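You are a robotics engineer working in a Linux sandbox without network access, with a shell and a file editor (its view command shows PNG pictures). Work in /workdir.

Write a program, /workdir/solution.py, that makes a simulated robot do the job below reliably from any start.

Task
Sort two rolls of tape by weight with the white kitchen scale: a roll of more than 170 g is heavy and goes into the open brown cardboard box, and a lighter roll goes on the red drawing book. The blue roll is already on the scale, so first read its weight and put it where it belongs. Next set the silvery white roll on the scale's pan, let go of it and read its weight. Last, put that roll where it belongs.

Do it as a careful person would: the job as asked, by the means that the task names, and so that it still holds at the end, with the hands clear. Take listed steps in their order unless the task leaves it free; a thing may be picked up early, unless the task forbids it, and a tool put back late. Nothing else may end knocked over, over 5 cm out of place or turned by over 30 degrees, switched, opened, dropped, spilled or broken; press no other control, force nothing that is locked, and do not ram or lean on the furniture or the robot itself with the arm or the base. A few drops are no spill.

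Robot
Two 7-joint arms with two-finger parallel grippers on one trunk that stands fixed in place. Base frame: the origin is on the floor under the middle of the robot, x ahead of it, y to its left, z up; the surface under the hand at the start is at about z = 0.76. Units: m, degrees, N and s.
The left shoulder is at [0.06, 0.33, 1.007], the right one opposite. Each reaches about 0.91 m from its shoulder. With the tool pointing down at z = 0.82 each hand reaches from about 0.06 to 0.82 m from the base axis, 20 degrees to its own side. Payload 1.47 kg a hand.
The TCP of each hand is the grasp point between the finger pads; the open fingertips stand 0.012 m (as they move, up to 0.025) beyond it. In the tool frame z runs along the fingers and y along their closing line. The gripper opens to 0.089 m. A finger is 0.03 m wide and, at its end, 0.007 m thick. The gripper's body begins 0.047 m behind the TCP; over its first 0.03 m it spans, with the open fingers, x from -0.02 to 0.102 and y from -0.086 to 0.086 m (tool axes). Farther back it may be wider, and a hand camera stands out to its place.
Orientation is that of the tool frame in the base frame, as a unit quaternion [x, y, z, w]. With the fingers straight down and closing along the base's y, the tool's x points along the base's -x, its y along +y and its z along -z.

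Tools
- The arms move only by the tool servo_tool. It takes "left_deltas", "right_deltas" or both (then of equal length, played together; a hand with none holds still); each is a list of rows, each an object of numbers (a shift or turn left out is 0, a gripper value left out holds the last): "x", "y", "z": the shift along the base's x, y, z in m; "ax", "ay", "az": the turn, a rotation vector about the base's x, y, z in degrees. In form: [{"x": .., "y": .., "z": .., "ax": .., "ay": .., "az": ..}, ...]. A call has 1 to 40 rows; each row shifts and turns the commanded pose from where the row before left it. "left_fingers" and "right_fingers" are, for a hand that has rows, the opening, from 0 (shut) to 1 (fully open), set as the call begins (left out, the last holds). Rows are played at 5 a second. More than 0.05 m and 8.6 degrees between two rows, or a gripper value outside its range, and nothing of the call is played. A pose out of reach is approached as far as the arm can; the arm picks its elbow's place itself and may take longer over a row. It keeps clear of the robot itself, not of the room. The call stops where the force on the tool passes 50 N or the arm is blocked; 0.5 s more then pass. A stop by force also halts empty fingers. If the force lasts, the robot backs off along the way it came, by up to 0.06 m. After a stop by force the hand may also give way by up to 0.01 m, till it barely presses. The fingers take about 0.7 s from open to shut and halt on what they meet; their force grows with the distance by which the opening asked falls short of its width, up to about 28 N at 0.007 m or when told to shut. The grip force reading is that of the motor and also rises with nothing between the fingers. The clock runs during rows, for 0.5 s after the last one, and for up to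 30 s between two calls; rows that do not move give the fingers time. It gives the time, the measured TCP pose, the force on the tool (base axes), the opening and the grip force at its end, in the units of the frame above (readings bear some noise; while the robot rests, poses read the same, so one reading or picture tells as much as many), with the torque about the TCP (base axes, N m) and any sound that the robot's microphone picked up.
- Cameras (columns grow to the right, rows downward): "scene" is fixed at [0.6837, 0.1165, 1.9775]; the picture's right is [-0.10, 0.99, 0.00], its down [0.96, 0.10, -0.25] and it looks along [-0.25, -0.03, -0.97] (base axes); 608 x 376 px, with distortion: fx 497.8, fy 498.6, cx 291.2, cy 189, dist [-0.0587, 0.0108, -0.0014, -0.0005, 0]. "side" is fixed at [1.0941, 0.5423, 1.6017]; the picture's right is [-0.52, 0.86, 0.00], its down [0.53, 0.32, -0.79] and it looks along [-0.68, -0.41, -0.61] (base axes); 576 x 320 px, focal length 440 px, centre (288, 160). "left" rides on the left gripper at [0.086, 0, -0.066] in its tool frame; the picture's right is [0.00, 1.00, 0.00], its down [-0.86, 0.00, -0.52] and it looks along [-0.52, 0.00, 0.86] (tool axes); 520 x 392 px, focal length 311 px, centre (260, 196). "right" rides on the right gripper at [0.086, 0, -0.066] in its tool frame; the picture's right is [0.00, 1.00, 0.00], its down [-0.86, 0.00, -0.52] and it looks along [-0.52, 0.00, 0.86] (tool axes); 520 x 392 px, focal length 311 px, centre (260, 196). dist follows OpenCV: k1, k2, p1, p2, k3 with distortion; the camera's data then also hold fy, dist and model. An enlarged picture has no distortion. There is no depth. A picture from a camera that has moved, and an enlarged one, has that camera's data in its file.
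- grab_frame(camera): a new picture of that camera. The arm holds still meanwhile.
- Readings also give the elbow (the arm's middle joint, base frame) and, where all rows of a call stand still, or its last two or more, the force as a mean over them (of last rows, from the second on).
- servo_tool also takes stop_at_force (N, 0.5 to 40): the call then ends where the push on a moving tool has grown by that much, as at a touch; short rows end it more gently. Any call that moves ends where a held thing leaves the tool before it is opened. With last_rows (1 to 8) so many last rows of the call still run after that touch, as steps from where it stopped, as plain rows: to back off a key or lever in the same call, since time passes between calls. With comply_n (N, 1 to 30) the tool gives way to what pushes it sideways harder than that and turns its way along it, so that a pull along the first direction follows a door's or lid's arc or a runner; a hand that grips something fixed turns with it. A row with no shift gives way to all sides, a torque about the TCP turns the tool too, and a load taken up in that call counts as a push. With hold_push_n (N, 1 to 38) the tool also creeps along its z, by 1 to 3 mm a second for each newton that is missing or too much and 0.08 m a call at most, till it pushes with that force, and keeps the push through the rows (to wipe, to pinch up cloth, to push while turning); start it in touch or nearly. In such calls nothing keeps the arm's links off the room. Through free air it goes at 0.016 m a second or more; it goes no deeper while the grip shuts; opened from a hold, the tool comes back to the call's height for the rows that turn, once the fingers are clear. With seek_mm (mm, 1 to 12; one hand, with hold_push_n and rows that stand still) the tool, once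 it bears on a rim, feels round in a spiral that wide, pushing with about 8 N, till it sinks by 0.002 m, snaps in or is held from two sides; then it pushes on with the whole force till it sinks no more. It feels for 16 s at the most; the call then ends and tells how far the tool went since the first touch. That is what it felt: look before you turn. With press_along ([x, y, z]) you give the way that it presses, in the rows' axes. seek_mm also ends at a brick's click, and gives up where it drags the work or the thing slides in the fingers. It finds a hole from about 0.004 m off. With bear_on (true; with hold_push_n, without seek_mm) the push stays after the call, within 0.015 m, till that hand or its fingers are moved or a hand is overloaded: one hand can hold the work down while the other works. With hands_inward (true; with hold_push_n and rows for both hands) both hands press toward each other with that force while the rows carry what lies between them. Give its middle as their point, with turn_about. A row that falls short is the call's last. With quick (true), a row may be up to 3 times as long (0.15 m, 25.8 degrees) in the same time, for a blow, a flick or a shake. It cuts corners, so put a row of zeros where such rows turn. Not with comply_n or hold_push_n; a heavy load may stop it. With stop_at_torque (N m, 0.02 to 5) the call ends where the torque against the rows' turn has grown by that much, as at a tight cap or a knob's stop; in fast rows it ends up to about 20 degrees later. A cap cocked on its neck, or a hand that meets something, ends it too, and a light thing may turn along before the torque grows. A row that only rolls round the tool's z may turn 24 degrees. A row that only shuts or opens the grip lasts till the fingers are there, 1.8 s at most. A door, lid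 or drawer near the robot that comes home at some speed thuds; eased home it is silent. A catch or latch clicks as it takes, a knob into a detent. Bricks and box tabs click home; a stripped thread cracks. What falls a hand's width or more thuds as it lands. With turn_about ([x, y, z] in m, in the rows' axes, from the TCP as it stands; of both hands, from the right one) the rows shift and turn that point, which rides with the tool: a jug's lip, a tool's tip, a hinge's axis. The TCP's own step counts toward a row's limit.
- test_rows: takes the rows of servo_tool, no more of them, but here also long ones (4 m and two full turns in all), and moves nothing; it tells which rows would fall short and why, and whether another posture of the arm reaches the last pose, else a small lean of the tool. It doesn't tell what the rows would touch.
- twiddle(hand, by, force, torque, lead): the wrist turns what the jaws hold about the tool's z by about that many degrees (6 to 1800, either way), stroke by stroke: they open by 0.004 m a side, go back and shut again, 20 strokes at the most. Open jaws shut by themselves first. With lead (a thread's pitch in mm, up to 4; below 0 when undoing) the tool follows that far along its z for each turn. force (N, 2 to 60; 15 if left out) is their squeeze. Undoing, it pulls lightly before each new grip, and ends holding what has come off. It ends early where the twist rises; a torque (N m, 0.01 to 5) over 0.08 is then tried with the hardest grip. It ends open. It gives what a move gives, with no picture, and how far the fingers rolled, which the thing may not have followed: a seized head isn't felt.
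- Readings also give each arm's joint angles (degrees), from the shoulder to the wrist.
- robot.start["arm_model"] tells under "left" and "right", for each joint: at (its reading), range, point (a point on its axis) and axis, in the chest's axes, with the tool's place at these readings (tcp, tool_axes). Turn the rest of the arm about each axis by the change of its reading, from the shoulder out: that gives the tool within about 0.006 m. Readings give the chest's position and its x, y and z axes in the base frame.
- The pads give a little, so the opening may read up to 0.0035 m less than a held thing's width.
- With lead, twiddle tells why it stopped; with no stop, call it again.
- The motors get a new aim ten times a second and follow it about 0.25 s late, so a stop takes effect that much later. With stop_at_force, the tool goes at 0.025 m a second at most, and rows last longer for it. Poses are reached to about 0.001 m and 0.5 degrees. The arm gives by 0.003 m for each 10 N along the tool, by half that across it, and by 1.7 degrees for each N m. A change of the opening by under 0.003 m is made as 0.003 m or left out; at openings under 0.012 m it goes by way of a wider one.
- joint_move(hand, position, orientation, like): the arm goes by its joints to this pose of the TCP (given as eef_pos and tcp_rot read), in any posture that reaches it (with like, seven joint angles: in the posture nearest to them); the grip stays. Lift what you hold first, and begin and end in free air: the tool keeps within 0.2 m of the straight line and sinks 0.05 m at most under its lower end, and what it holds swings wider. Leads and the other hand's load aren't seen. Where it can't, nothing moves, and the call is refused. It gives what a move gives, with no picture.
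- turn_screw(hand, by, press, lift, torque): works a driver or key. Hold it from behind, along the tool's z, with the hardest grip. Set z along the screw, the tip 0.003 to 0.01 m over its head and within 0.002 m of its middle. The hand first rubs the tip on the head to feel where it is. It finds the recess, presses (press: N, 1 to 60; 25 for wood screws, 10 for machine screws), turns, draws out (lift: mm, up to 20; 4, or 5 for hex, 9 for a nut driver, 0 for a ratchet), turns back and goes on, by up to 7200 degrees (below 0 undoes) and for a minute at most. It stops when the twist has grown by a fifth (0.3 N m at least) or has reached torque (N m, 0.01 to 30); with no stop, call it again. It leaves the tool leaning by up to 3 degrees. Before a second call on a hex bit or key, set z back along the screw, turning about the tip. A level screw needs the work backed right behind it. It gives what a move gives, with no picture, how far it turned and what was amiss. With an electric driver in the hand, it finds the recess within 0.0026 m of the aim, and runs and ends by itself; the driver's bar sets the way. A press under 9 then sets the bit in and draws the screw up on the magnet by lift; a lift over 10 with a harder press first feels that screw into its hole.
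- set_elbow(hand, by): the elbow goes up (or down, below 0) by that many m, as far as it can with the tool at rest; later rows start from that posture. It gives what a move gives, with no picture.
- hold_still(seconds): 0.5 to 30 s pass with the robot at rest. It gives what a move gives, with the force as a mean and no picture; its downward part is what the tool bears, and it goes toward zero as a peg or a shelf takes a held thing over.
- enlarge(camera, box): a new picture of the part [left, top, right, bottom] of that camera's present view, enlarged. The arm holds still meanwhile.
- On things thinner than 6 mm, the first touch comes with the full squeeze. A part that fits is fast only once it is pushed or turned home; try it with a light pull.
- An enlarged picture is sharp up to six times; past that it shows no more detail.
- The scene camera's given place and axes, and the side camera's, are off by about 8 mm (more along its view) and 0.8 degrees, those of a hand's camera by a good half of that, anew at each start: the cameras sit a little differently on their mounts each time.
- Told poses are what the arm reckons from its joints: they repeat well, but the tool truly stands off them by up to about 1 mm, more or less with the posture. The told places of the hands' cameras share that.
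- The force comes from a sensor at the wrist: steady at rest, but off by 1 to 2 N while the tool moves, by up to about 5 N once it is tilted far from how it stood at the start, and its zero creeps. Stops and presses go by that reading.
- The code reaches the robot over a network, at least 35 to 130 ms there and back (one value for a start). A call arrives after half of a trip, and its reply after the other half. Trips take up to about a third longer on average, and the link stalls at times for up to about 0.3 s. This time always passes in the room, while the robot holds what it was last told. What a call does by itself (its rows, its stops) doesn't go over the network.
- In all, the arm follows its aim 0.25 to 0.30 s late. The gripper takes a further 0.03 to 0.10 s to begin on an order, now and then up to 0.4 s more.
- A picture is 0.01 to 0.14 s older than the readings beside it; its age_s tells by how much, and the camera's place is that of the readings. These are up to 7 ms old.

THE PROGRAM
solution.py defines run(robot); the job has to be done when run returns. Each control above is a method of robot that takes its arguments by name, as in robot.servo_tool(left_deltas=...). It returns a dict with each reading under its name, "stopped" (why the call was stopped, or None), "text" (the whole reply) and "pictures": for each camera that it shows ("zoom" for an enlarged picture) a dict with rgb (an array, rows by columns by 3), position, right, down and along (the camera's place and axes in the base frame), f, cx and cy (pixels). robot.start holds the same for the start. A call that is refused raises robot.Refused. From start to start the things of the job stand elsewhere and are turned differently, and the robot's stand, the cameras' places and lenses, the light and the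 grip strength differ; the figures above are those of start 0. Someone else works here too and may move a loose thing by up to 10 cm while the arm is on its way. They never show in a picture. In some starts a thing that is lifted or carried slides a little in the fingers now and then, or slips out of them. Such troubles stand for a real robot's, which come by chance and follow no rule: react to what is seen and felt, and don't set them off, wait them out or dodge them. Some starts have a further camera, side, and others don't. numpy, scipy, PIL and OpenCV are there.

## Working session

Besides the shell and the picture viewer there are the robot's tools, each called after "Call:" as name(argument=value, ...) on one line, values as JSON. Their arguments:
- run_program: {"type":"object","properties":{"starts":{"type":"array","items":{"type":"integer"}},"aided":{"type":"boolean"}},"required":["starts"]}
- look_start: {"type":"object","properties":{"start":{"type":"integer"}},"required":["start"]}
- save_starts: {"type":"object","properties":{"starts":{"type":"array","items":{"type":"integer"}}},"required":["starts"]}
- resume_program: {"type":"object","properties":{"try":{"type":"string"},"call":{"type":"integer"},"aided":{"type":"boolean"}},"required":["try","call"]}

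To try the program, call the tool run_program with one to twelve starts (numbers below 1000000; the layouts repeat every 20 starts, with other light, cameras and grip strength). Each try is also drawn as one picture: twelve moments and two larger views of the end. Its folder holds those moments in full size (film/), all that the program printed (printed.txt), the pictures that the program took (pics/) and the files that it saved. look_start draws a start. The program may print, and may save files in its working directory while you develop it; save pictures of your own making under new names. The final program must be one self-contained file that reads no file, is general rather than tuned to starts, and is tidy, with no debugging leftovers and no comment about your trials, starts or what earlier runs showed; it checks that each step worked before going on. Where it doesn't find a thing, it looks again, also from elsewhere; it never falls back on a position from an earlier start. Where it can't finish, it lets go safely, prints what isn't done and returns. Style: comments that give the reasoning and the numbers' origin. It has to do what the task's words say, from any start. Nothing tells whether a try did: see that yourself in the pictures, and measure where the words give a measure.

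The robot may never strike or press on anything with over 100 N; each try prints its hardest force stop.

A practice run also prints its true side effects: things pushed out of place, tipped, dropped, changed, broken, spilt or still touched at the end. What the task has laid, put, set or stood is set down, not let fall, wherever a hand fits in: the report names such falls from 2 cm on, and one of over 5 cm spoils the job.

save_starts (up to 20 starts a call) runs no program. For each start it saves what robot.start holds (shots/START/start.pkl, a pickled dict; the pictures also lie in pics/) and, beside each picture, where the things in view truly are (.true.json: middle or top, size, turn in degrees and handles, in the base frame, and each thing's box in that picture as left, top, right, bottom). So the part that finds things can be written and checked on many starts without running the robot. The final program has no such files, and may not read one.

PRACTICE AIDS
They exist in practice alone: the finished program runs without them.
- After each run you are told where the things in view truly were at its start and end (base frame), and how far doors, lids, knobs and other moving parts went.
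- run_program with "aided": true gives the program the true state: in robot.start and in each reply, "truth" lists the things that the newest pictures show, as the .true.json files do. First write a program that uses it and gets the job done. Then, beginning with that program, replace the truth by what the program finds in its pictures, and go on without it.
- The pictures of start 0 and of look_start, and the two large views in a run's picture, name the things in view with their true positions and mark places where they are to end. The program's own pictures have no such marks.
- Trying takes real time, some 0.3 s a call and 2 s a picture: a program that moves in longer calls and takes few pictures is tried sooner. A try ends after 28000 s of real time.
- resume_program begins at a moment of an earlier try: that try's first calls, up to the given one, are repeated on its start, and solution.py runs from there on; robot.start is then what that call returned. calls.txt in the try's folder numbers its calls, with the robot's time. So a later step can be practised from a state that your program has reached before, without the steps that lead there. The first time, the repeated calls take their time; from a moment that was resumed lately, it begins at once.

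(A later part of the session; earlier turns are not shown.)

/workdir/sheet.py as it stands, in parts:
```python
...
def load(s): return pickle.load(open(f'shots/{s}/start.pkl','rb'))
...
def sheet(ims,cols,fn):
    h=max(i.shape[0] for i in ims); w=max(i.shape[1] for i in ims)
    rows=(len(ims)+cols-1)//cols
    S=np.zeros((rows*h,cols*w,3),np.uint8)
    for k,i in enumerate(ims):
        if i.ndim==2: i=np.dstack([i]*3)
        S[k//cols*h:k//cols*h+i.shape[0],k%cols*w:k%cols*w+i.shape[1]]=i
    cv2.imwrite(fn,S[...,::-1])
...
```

View /workdir/pics/scene0.png

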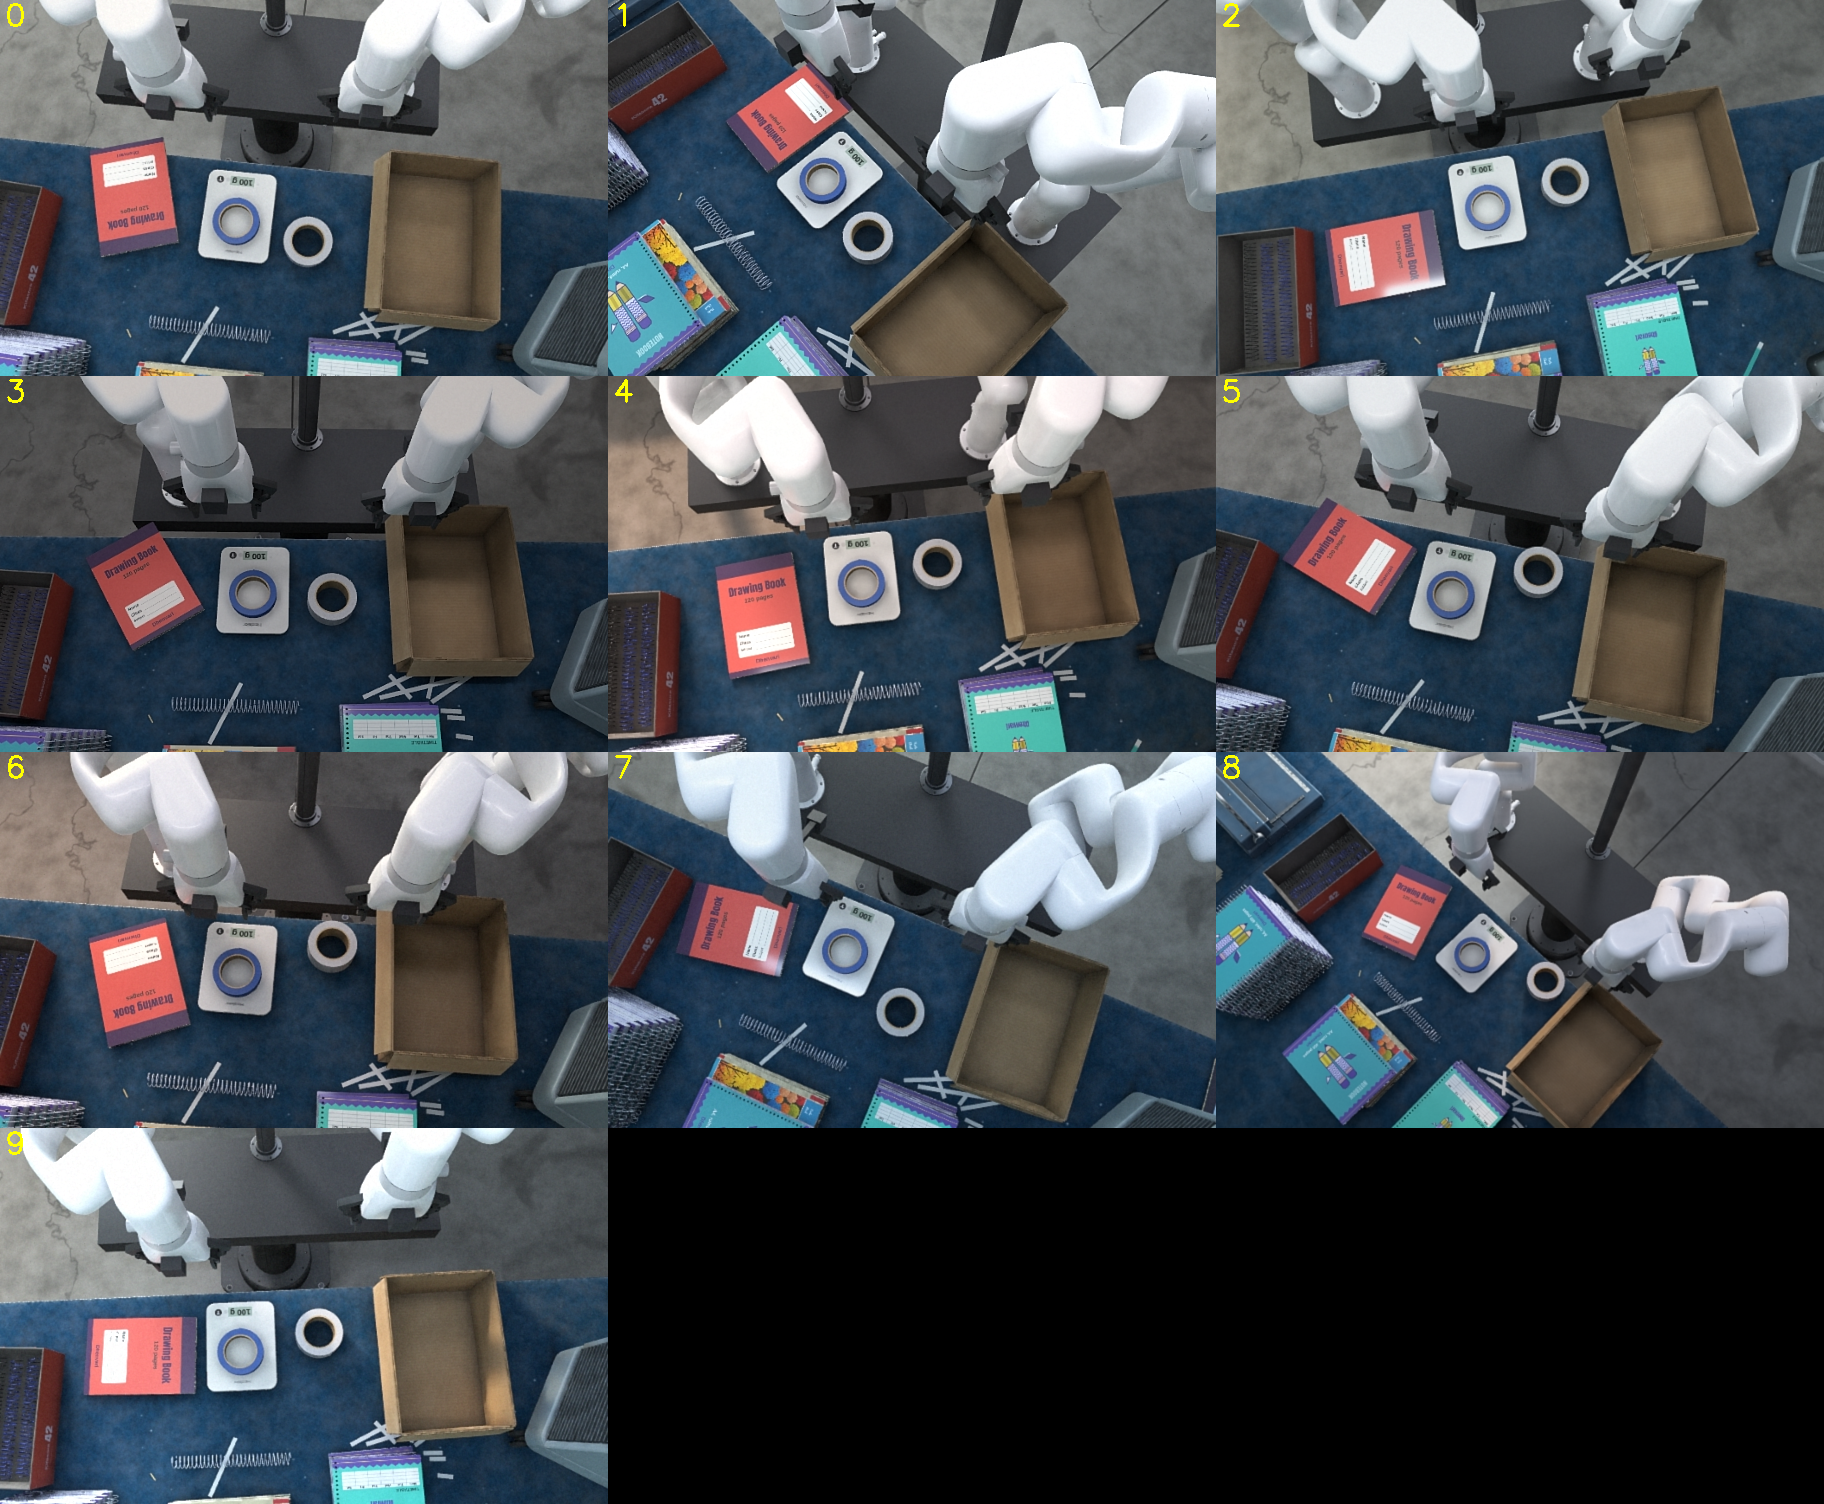

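View /workdir/pics/scene1.png

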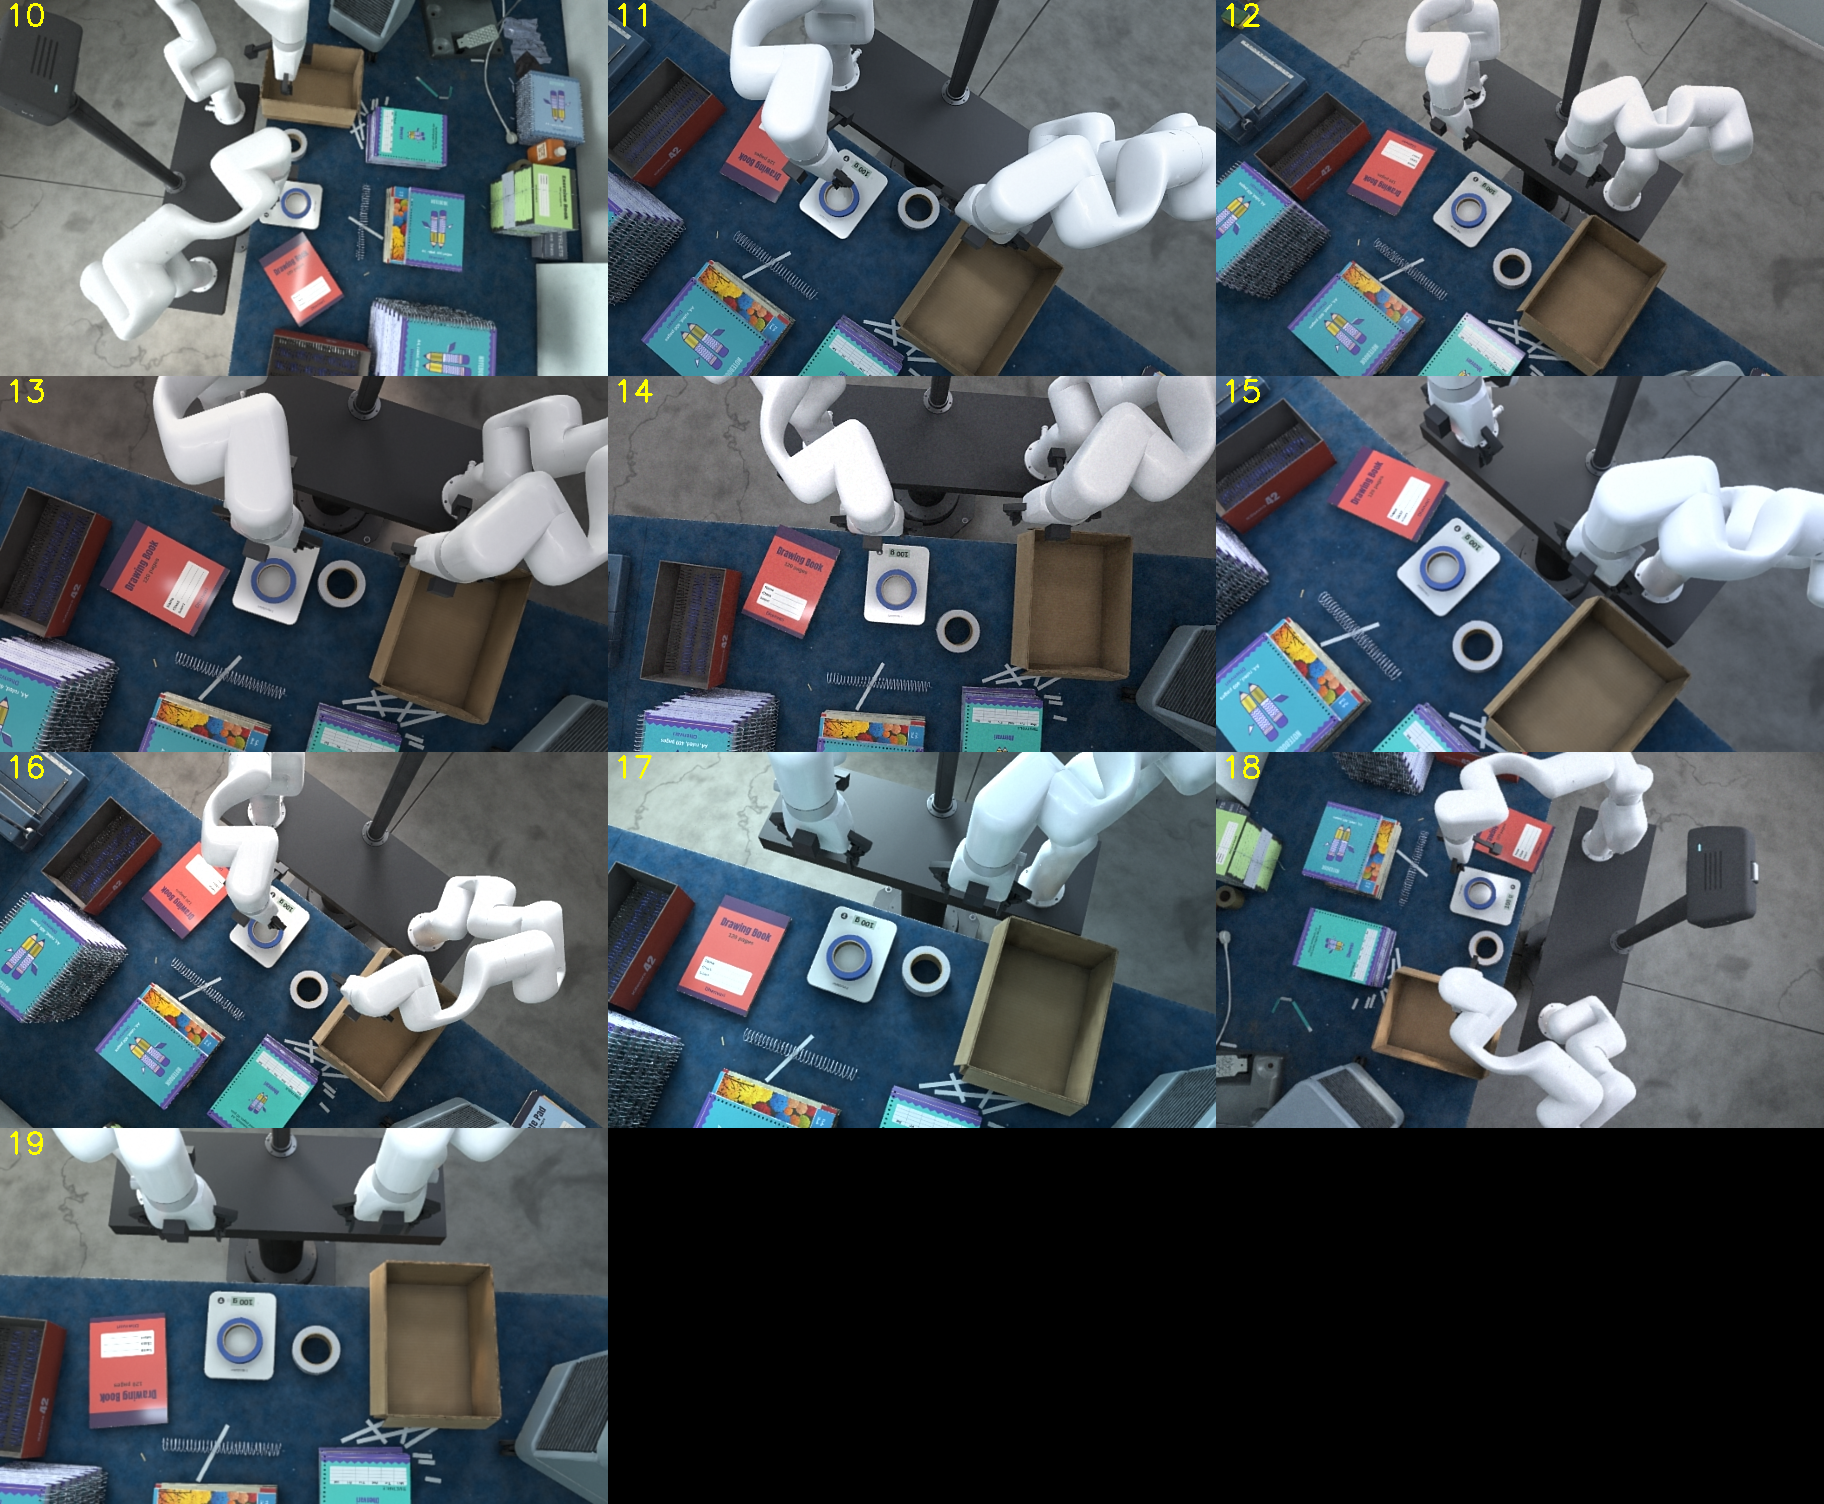

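```bash
cd /workdir; python3 -c "
from sheet import *
for c in ('left','right'):
    ims=[]
    for s in range(20):
        i=load(s)['pictures'][c]['rgb'].copy(); cv2.putText(i,str(s),(5,25),0,1,(255,255,0),2); ims.append(cv2.resize(i,None,fx=.8,fy=.8,interpolation=cv2.INTER_AREA))
    sheet(ims,4,f'pics/{c}.png')
for s in range(20):
    d=load(s); print(s,[(c,p['f'],p['rgb'].shape,p.get('dist')) for c,p in d['pictures'].items() if c in('left','right')], d['left_joint angles'], d['right_joint angles'])
"; fc-list | head -50; python3 -c "import matplotlib; print(matplotlib.__file__)"; pip list 2>/dev/null
```

```text
0 [('right', 311.0, (392, 520, 3), None), ('left', 311.0, (392, 520, 3), None)] [74.5, -41.3, -29.2, 115.2, -19.2, 101.6, -132.3] [32.7, -6.4, 3.7, 79.8, 0.4, 106.6, -143.5]
1 [('right', 311.0, (392, 520, 3), None), ('left', 311.0, (392, 520, 3), None)] [51.5, -34.7, -16.7, 102.3, -10.1, 110.9, -146.0] [42.2, -12.2, 4.0, 87.2, 0.9, 105.0, -133.7]
2 [('right', 311.0, (392, 520, 3), None), ('left', 311.0, (392, 520, 3), None)] [58.4, -45.3, -20.1, 115.2, -14.9, 107.7, -140.7] [43.6, -15.1, 4.1, 103.7, 1.1, 91.4, -132.4]
3 [('right', 311.0, (392, 520, 3), None), ('left', 311.0, (392, 520, 3), None)] [68.6, -27.3, -26.9, 108.7, -12.1, 96.0, -137.0] [63.4, -20.7, -23.3, 97.5, -8.2, 101.6, -140.1]
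4 [('right', 311.0, (392, 520, 3), None), ('left', 311.0, (392, 520, 3), None)] [81.8, -32.9, -41.0, 95.6, -22.1, 109.0, -141.8] [34.4, -9.3, 4.0, 96.9, 0.7, 92.4, -141.6]
5 [('right', 311.0, (392, 520, 3), None), ('left', 311.0, (392, 520, 3), None)] [67.7, -25.8, -26.2, 105.5, -11.2, 97.8, -137.7] [65.7, -21.8, -24.8, 96.8, -9.2, 102.8, -139.6]
6 [('right', 311.0, (392, 520, 3), None), ('left', 311.0, (392, 520, 3), None)] [68.1, -27.9, -26.7, 110.5, -12.2, 94.7, -137.0] [59.9, -21.9, -20.7, 108.6, -7.6, 92.0, -139.8]
7 [('right', 311.0, (392, 520, 3), None), ('left', 311.0, (392, 520, 3), None)] [55.5, -36.9, -19.7, 117.9, -11.8, 97.3, -142.1] [41.3, -11.4, -3.7, 95.4, -0.7, 95.8, -142.3]
8 [('right', 311.0, (392, 520, 3), None), ('left', 311.0, (392, 520, 3), None)] [67.5, -45.1, -33.6, 114.4, -23.9, 104.2, -143.8] [43.7, -12.2, -5.9, 97.0, -1.2, 95.2, -142.2]
9 [('right', 311.0, (392, 520, 3), None), ('left', 311.0, (392, 520, 3), None)] [54.3, -27.4, -18.1, 97.2, -8.8, 109.0, -144.7] [60.8, -20.9, -21.2, 103.4, -7.5, 96.1, -140.0]
10 [('right', 311.0, (392, 520, 3), None), ('left', 311.0, (392, 520, 3), None)] [49.2, -33.0, -15.6, 103.4, -8.9, 108.4, -146.7] [42.0, -16.1, 4.9, 104.3, 1.4, 91.7, -133.2]
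11 [('right', 311.0, (392, 520, 3), None), ('left', 311.0, (392, 520, 3), None)] [59.8, -37.9, -20.7, 105.6, -13.3, 110.0, -141.5] [34.6, -8.3, 4.0, 93.3, 0.6, 95.0, -141.4]
12 [('right', 311.0, (392, 520, 3), None), ('left', 311.0, (392, 520, 3), None)] [62.3, -34.5, -22.0, 101.9, -13.1, 110.1, -140.8] [44.4, -13.8, -6.5, 103.3, -1.6, 90.5, -141.9]
13 [('right', 311.0, (392, 520, 3), None), ('left', 311.0, (392, 520, 3), None)] [72.1, -33.5, -28.3, 107.8, -15.5, 102.1, -135.3] [37.1, -6.0, 0.0, 79.4, 0.0, 106.6, -142.9]
14 [('right', 311.0, (392, 520, 3), None), ('left', 311.0, (392, 520, 3), None)] [70.1, -32.4, -26.9, 105.5, -14.6, 103.7, -136.6] [52.9, -18.0, -14.7, 106.4, -4.5, 91.0, -141.3]
15 [('right', 311.0, (392, 520, 3), None), ('left', 311.0, (392, 520, 3), None)] [75.0, -42.6, -28.1, 111.6, -19.5, 106.5, -132.2] [39.2, -13.3, 5.3, 85.9, 1.3, 107.4, -135.3]
16 [('right', 311.0, (392, 520, 3), None), ('left', 311.0, (392, 520, 3), None)] [73.4, -33.9, -38.8, 110.1, -20.6, 97.1, -143.0] [33.8, -8.2, 4.0, 89.4, 0.5, 98.7, -142.2]
17 [('right', 311.0, (392, 520, 3), None), ('left', 311.0, (392, 520, 3), None)] [51.8, -25.2, -15.9, 108.2, -6.7, 96.2, -143.4] [40.0, -9.9, -3.3, 87.1, -0.6, 102.8, -143.4]
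18 [('right', 311.0, (392, 520, 3), None), ('left', 311.0, (392, 520, 3), None)] [50.8, -40.7, -26.4, 115.1, -17.2, 102.0, -153.6] [24.1, 3.9, 11.5, 84.7, -0.8, 91.4, -144.4]
19 [('right', 311.0, (392, 520, 3), None), ('left', 311.0, (392, 520, 3), None)] [71.5, -28.5, -27.7, 97.9, -13.5, 107.3, -137.4] [60.6, -16.6, -21.2, 92.0, -6.1, 103.5, -141.2]bash: fc-list: command not found
Traceback (most recent call last):
  File "<string>", line 1, in <module>
    import matplotlib; print(matplotlib.__file__)
    ^^^^^^^^^^^^^^^^^
ModuleNotFoundError: No module named 'matplotlib'
```

View /workdir/pics/left.png

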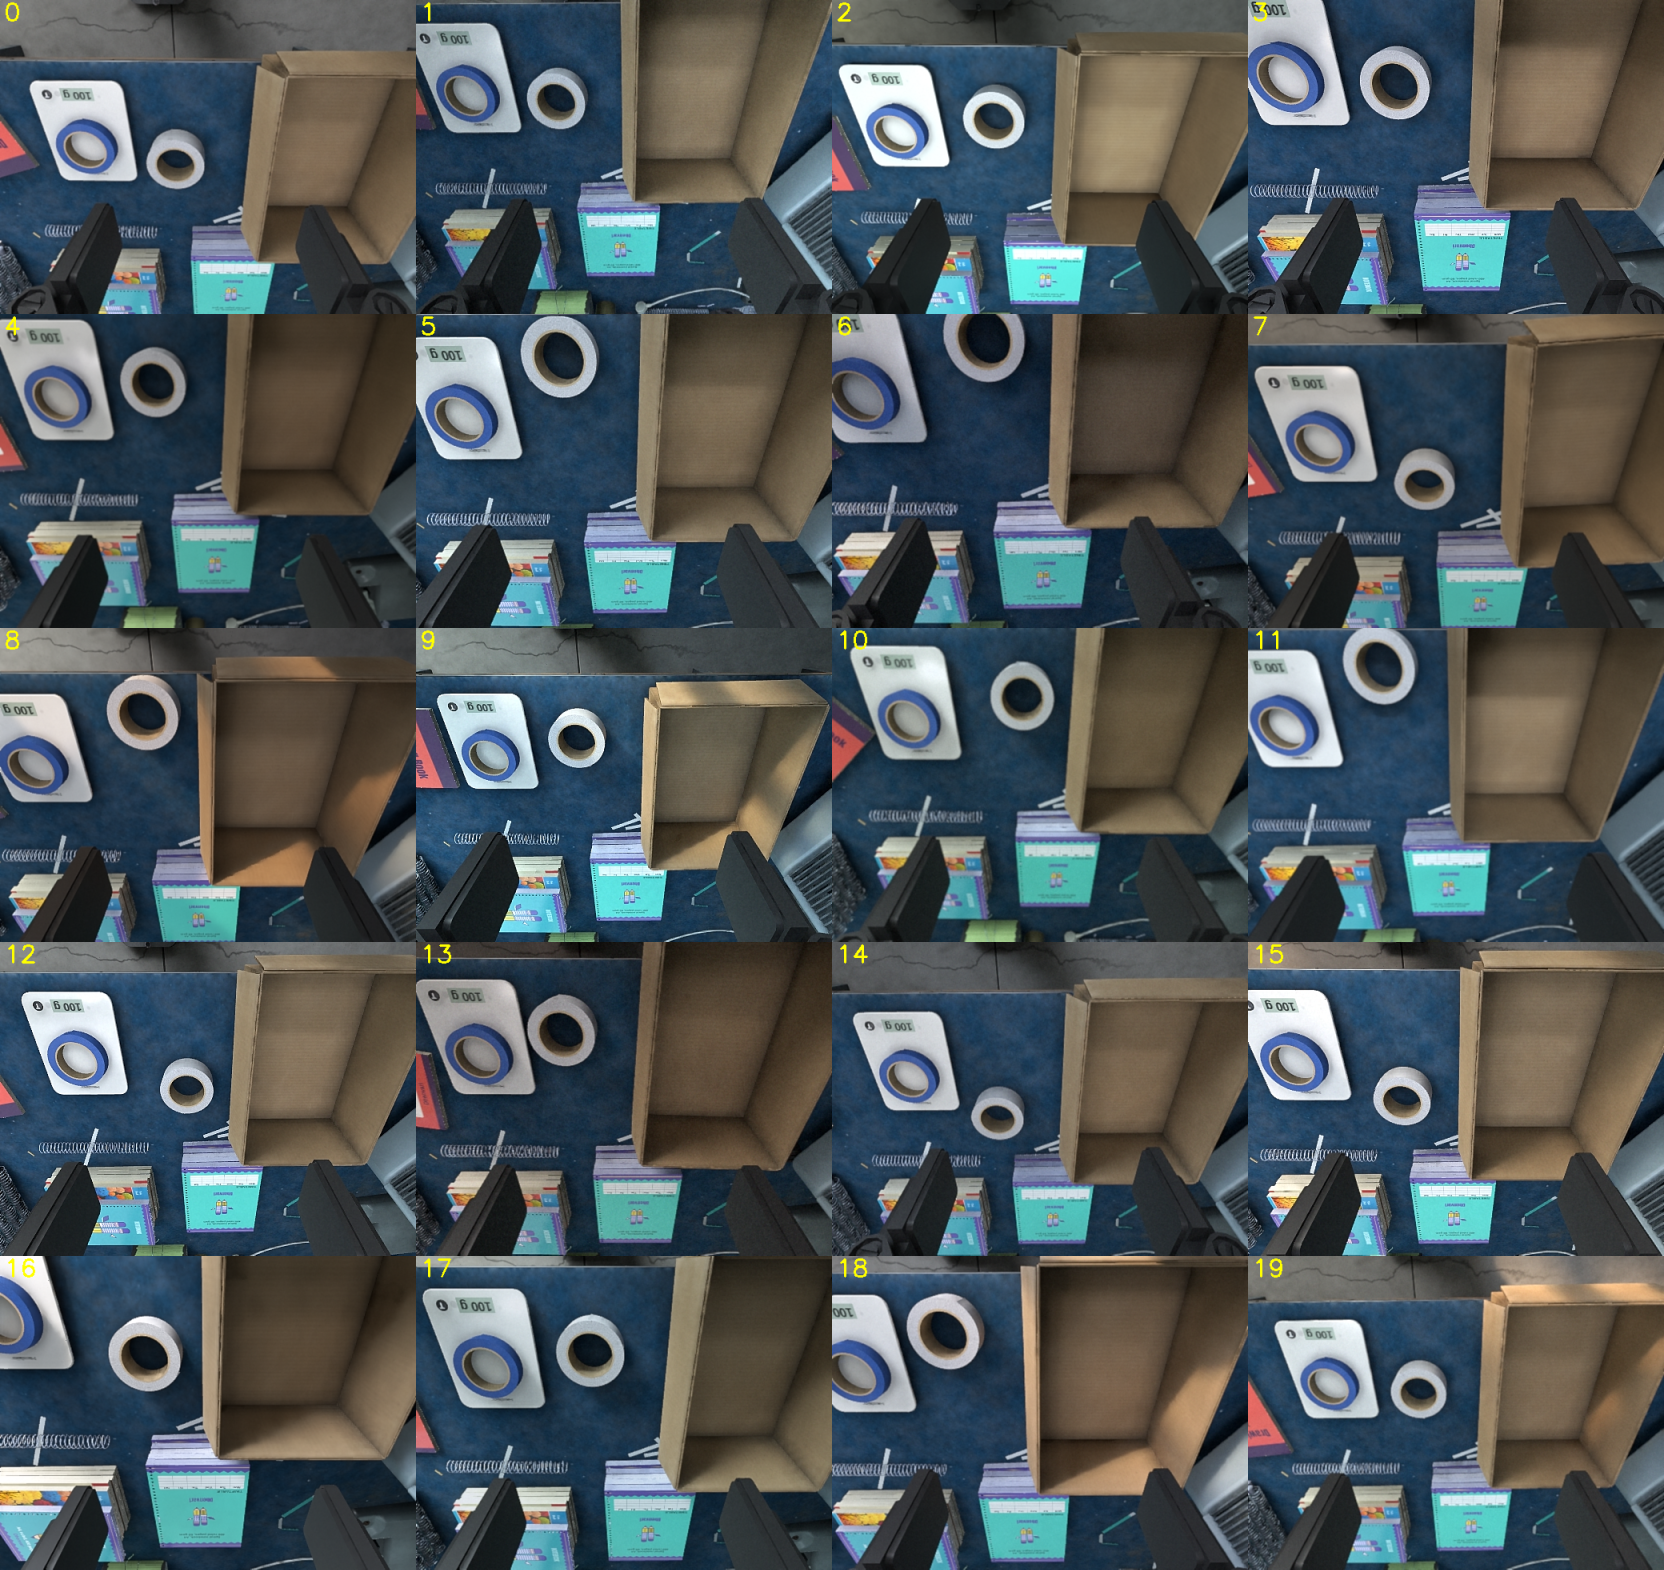

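View /workdir/pics/right.png

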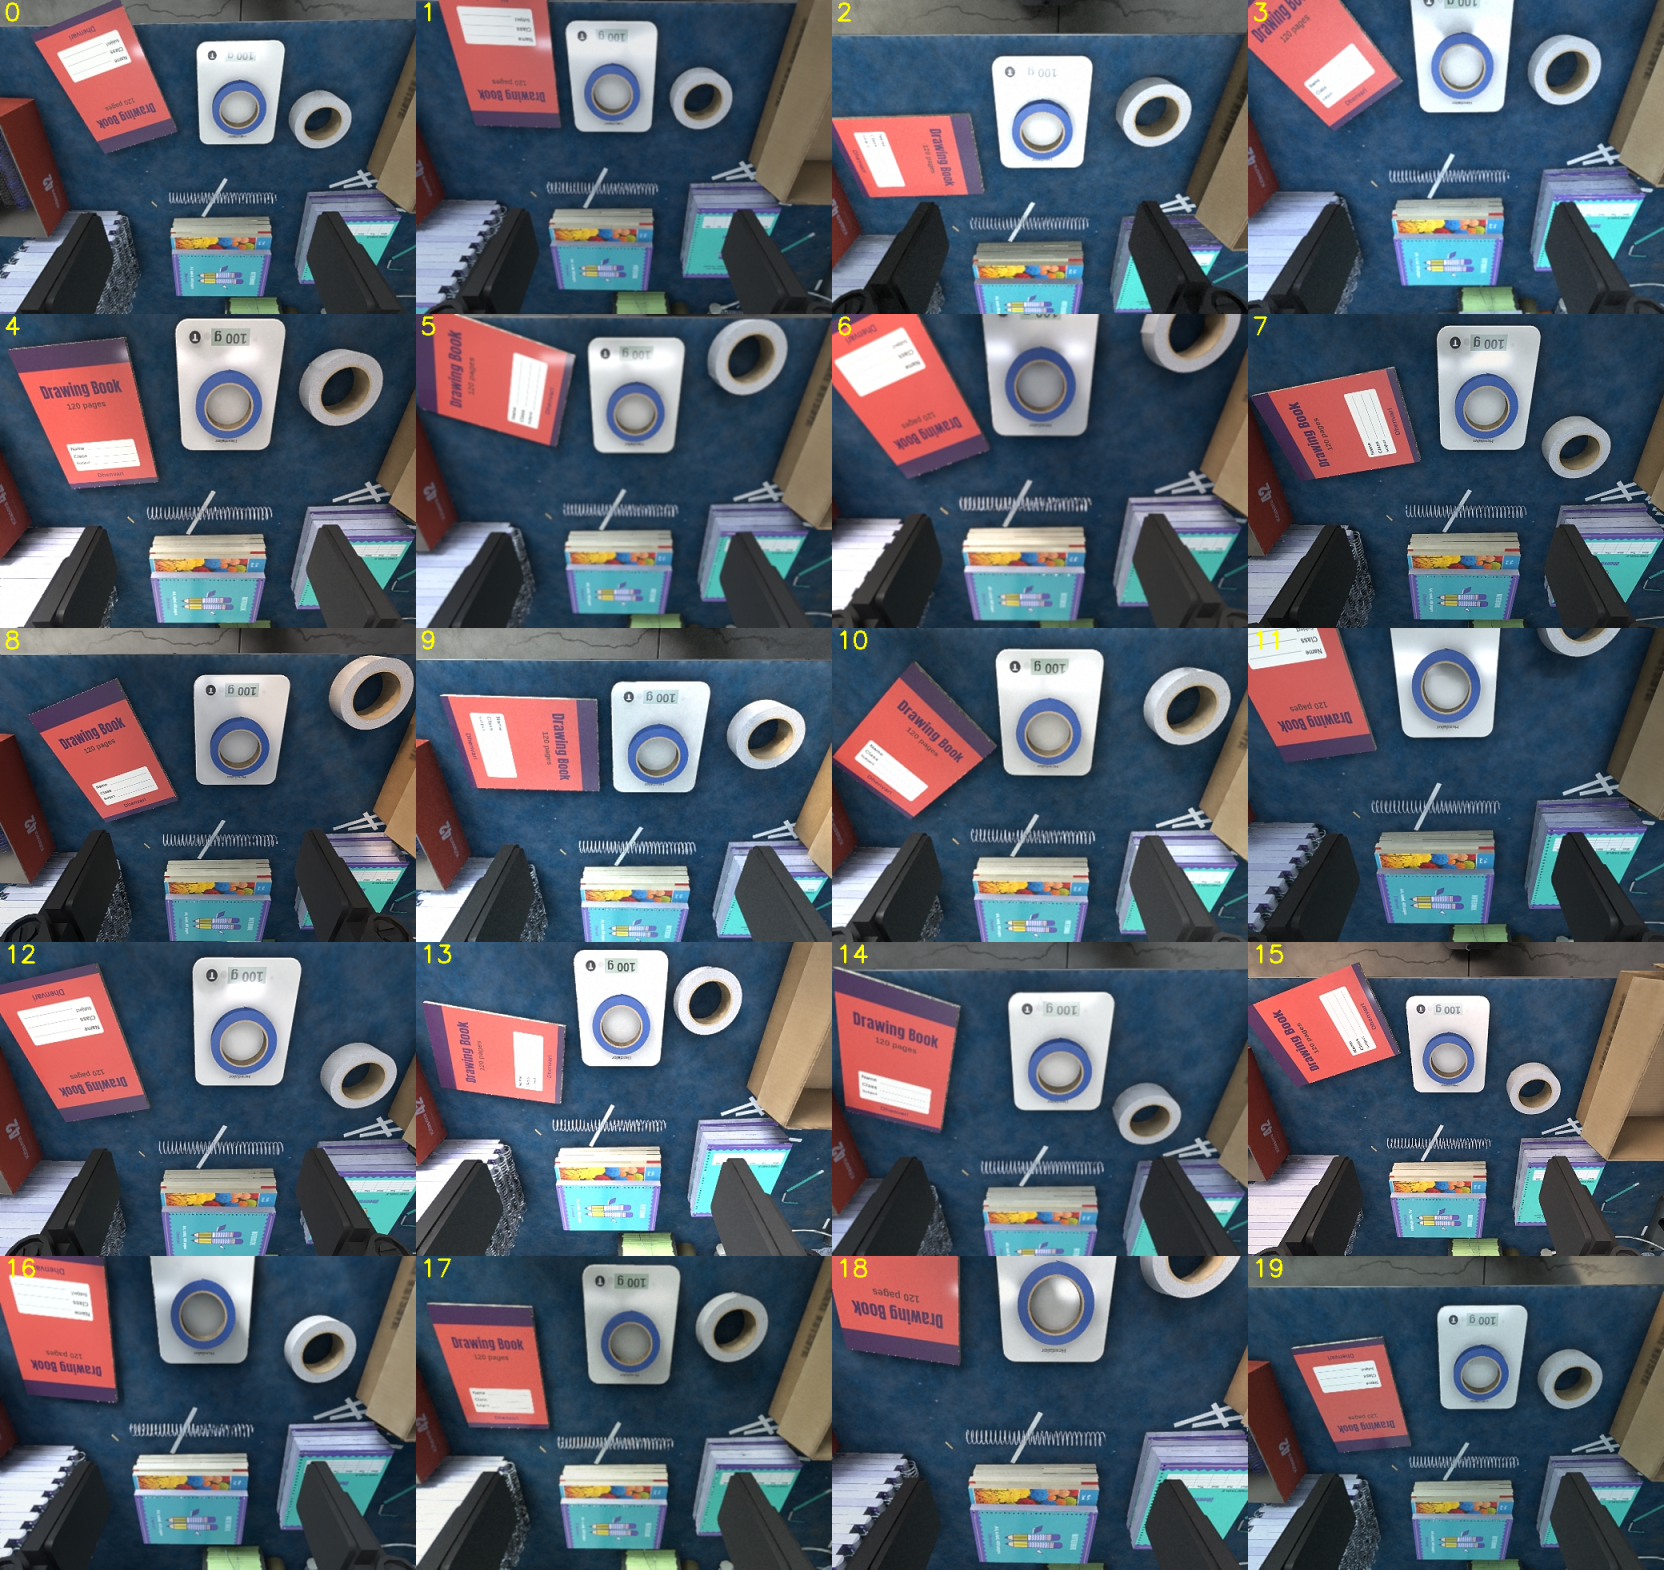

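```bash
cd /workdir; python3 -c "
from sheet import *
from scipy.spatial.transform import Rotation as R
np.set_printoptions(precision=3,suppress=True)
for s in range(20):
    d=load(s); out=[]
    for c in ('left','right'):
        p=d['pictures'][c]; M=R.from_quat(d[c+'_tcp_rot']).as_matrix()
        out+= [M.T@(p['position']-d[c+'_eef_pos']), M.T@p['along'], M.T@p['right']]
    print(s,*out)
ims=[]
for s in (0,3,8,9,10,13):
    p=load(s)['pictures']['side']['rgb']; ims.append(p)
sheet(ims,3,'pics/side.png')
"; find / \( -name "*.ttf" -o -name "*.otf" \) 2>/dev/null | head; python3 -c "import PIL; print(PIL.__version__)"; python3 --version
```

```text
0 [ 0.086  0.    -0.066] [-0.518 -0.     0.856] [0.002 1.    0.001] [ 0.086 -0.001 -0.066] [-0.518  0.     0.856] [0.002 1.    0.001]
1 [ 0.087  0.    -0.066] [-0.518 -0.     0.856] [-0.001  1.    -0.   ] [ 0.086 -0.    -0.066] [-0.517  0.     0.856] [-0.001  1.    -0.   ]
2 [ 0.086 -0.001 -0.066] [-0.518 -0.001  0.856] [-0.     1.     0.001] [ 0.086  0.001 -0.066] [-0.518 -0.001  0.856] [-0.  1.  0.]
3 [ 0.086  0.    -0.066] [-0.517 -0.002  0.856] [-0.001  1.     0.002] [ 0.087  0.001 -0.066] [-0.517 -0.001  0.856] [0.    1.    0.002]
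4 [ 0.086 -0.    -0.067] [-0.517  0.     0.856] [0.001 1.    0.   ] [ 0.087  0.001 -0.066] [-0.518  0.     0.856] [0.001 1.    0.   ]
5 [ 0.087  0.001 -0.066] [-0.518 -0.     0.856] [0. 1. 0.] [ 0.087 -0.001 -0.066] [-0.516  0.001  0.857] [ 0.001  1.    -0.001]
6 [ 0.086  0.    -0.066] [-0.517  0.001  0.856] [-0.001  1.    -0.002] [ 0.087 -0.001 -0.066] [-0.517  0.001  0.856] [ 0.     1.    -0.001]
7 [ 0.087  0.    -0.066] [-0.519  0.002  0.855] [ 0.001  1.    -0.001] [ 0.086 -0.001 -0.066] [-0.517  0.003  0.856] [ 0.001  1.    -0.002]
8 [ 0.086 -0.001 -0.066] [-0.517  0.001  0.856] [ 0.     1.    -0.001] [ 0.086  0.001 -0.066] [-0.516 -0.001  0.857] [-0.001  1.     0.   ]
9 [ 0.087  0.    -0.066] [-0.517  0.001  0.856] [ 0.  1. -0.] [ 0.087 -0.001 -0.066] [-0.518 -0.001  0.855] [-0.001  1.     0.   ]
10 [ 0.087 -0.    -0.066] [-0.518 -0.001  0.855] [0.001 1.    0.002] [ 0.086 -0.    -0.066] [-0.518 -0.001  0.855] [0.    1.    0.001]
11 [ 0.086 -0.    -0.066] [-0.517 -0.     0.856] [0. 1. 0.] [ 0.087  0.001 -0.066] [-0.516  0.     0.857] [-0.  1. -0.]
12 [ 0.087  0.    -0.066] [-0.516 -0.001  0.856] [-0.002  1.     0.001] [ 0.087 -0.    -0.066] [-0.515 -0.002  0.857] [-0.002  1.     0.001]
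13 [ 0.087 -0.001 -0.066] [-0.519  0.001  0.855] [ 0.001  1.    -0.001] [ 0.086 -0.    -0.066] [-0.517  0.001  0.856] [ 0.001  1.    -0.001]
14 [ 0.086  0.    -0.066] [-0.519  0.     0.855] [0. 1. 0.] [ 0.087  0.    -0.066] [-0.519 -0.     0.855] [-0.001  1.    -0.001]
15 [ 0.086  0.    -0.066] [-0.516  0.002  0.856] [ 0.     1.    -0.002] [ 0.087  0.001 -0.066] [-0.516  0.002  0.857] [ 0.     1.    -0.002]
16 [ 0.087  0.001 -0.066] [-0.516 -0.001  0.857] [-0.  1.  0.] [ 0.087 -0.001 -0.066] [-0.516 -0.     0.857] [0.    1.    0.001]
17 [ 0.086  0.001 -0.067] [-0.516 -0.001  0.856] [0.    1.    0.001] [ 0.087  0.    -0.066] [-0.516 -0.001  0.856] [0.    1.    0.001]
18 [ 0.086  0.    -0.066] [-0.518  0.     0.856] [ 0.  1. -0.] [ 0.087 -0.    -0.066] [-0.518  0.     0.855] [-0.001  1.    -0.001]
19 [ 0.087  0.    -0.066] [-0.517  0.001  0.856] [ 0.001  1.    -0.001] [ 0.087 -0.    -0.066] [-0.517  0.     0.856] [-0.001  1.    -0.   ]
12.3.0
Python 3.13.15
```

View /workdir/pics/side.png

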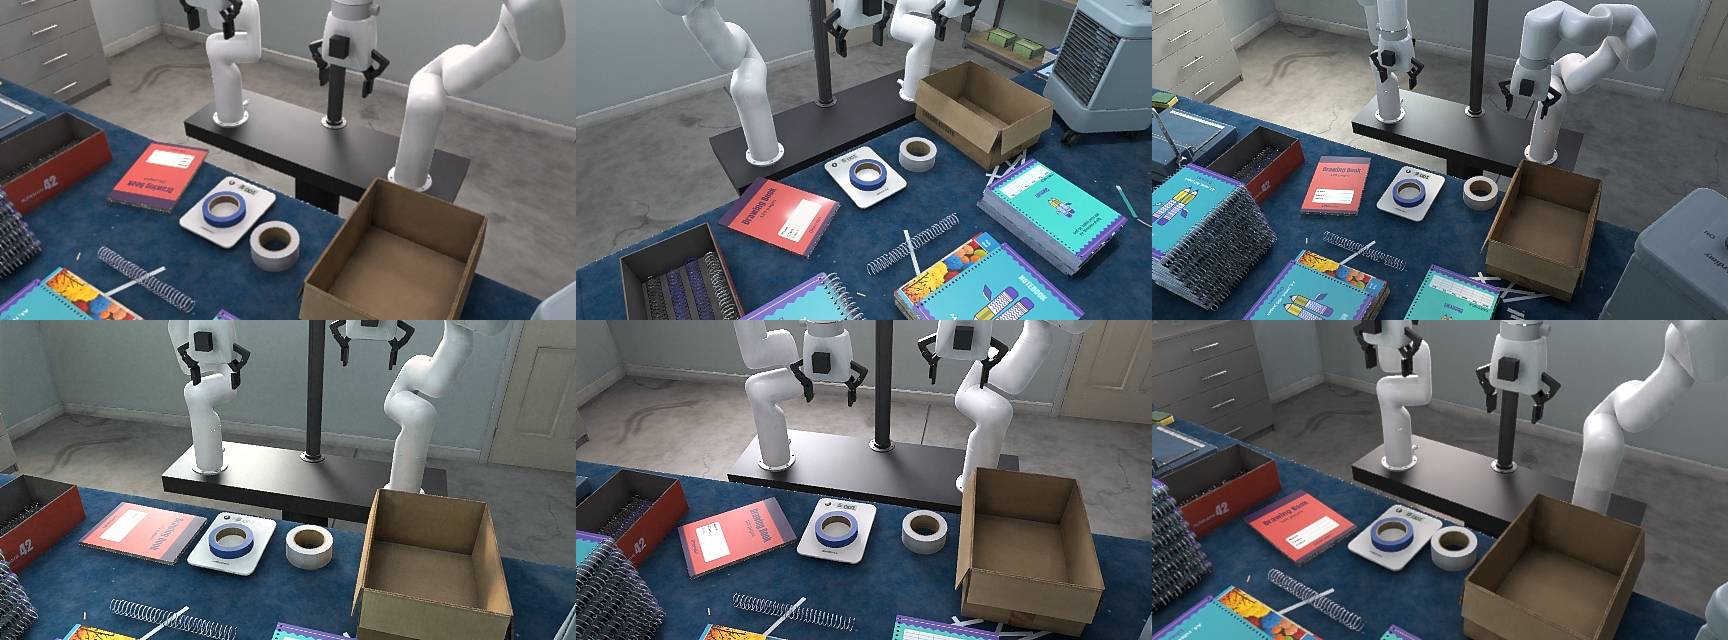

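```bash
cd /workdir; cat > lib0.py <<'E'
import numpy as np, pickle
from scipy.spatial.transform import Rotation as R
np.set_printoptions(precision=4,suppress=True)
DOWN=R.from_quat([0,1,0,0])
class B:
    def __init__(s,robot):
        s.r=robot; s.last=robot.start; s.T={}; s.up(robot.start); s.n=0; s.pics=[]
    def up(s,d):
        s.last={**s.last,**d}
        t=d.get('truth')
        if t:
            for x in (t['things'] if isinstance(t,dict) else t): s.T[x['name']]=x
        return d
    def pos(s,h): return np.array(s.last[h+'_eef_pos'])
    def rot(s,h): return R.from_quat(s.last[h+'_tcp_rot'])
    def go(s,h,p,yaw=0,pitch=0,step=.04,f=None,**kw):
        q=R.from_euler('z',yaw,degrees=True)*R.from_euler('y',pitch,degrees=True)*DOWN
        d=np.array(p)-s.pos(h); w=np.degrees((q*s.rot(h).inv()).as_rotvec())
        n=int(min(40,max(1,np.ceil(np.linalg.norm(d)/step),np.ceil(np.linalg.norm(w)/7))))
        rows=[dict(zip(('x','y','z','ax','ay','az'),map(float,np.r_[d,w]/n)))]*n
        if f is not None: kw[h+'_fingers']=f
        r=s.up(s.r.servo_tool(**{h+'_deltas':rows},**kw)); s.show(h,r,p); return r
    def grip(s,h,f,n=1):
        r=s.up(s.r.servo_tool(**{h+'_deltas':[{'x':0}]*n,h+'_fingers':f})); s.show(h,r,'grip'); return r
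    def show(s,h,r,p):
        print(r['t'],h,p if isinstance(p,str) else np.array(p),'->',r[h+'_eef_pos'],'F',r[h+'_ft_force'],'T',r[h+'_ft_torque'],'op',r[h+'_opening'],r[h+'_grasp_force'],'el',r[h+'_elbow'],r[h+'_joint angles'],r['stopped'],list(r.get('pictures',{})))
    def pic(s,c,tag=''):
        r=s.up(s.r.grab_frame(camera=c)); return r['pictures'][c]
def proj(p,X):
    d=np.asarray(X)-p['position']; z=d@p['along']
    return np.stack([p['cx']+p['f']*(d@p['right'])/z,p['cy']+p['f']*(d@p['down'])/z],-1)
E
cat lib0.py > solution.py; cat >> solution.py <<'E'
def run(robot):
    b=B(robot); T=b.T
    print(robot.start['truth'])
    pan=np.array(T['kitchen scale pan']['top']); blue=np.array(T['masking tape']['centre']); sil=np.array(T['duct tape']['centre']); book=np.array(T['drawing book']['centre']); box=np.array(T['open cardboard box']['centre'])
    def disp(h):
        p=b.pic(h); c=proj(p,pan+[-.104,.015,0])
        r=b.up(robot.enlarge(camera=h,box=[int(c[0]-60),int(c[1]-45),int(c[0]+60),int(c[1]+45)])); print({k:(v.shape if k=='rgb' else v) for k,v in r['pictures']['zoom'].items()}, r['t'])
    r=b.go('left',[.36,.35,1.2]); print(r['text'])
    b.go('right',[pan[0]-.1,pan[1],.98]); disp('right')
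    g=blue+[0,-.047,0]
    b.go('right',[g[0],g[1],.90],f=.55); b.pic('right')
    b.go('right',[g[0],g[1],.83]); b.pic('right')
    b.go('right',[g[0],g[1],.803],stop_at_force=5)
    r=b.grip('right',0); print(r['text'])
    b.go('right',[g[0],g[1],.86],step=.02); b.pic('right'); b.pic('side')
    r=b.up(robot.hold_still(seconds=1)); print(r['text'])
    b.go('right',[book[0],book[1]-.047,.84],step=.03);  b.pic('right')
    r=b.go('right',[book[0],book[1]-.047,.785],step=.004,stop_at_force=3); print(r['text'])
    b.grip('right',.5); b.pic('right')
    b.go('right',[book[0],book[1]-.047,1.0]); b.pic('right')
    b.go('right',[.33,-.33,1.1])
    g=sil+[0,-.048,0]
    b.go('left',[g[0],g[1],1.0],f=.55); b.pic('left')
    b.go('left',[g[0],g[1],.90]); b.pic('left')
    b.go('left',[g[0],g[1],.84]); b.pic('left')
    b.go('left',[g[0],g[1],.80],stop_at_force=5)
    b.grip('left',0)
    b.go('left',[g[0],g[1],.86],step=.02); b.pic('left'); b.pic('side')
    r=b.up(robot.hold_still(seconds=1)); print(r['text'])
    b.go('left',[pan[0],pan[1]-.048,.85],step=.03); b.pic('left')
    b.go('left',[pan[0],pan[1]-.048,.805],step=.004,stop_at_force=3)
    b.grip('left',.5); b.pic('left')
    b.go('left',[pan[0],pan[1]-.048,.90]); b.pic('left')
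    b.go('left',[pan[0]-.1,pan[1],.98]); disp('left')
    b.go('left',[pan[0],pan[1]-.048,.90],f=.55)
    b.go('left',[pan[0],pan[1]-.048,.85])
    b.go('left',[pan[0],pan[1]-.048,.818],stop_at_force=5)
    b.grip('left',0)
    b.go('left',[pan[0],pan[1]-.048,1.0],step=.03)
    b.go('left',[box[0],box[1]-.02,1.0],step=.03); b.pic('left')
    b.go('left',[box[0],box[1]-.02,.84],step=.03); b.pic('left'); b.pic('side'); b.pic('scene')
    b.go('left',[box[0],box[1]-.02,.79],step=.004,stop_at_force=3)
    b.grip('left',.5)
    b.go('left',[box[0],box[1]-.02,1.05]); b.pic('left')
E
```

```text
(no output)
```

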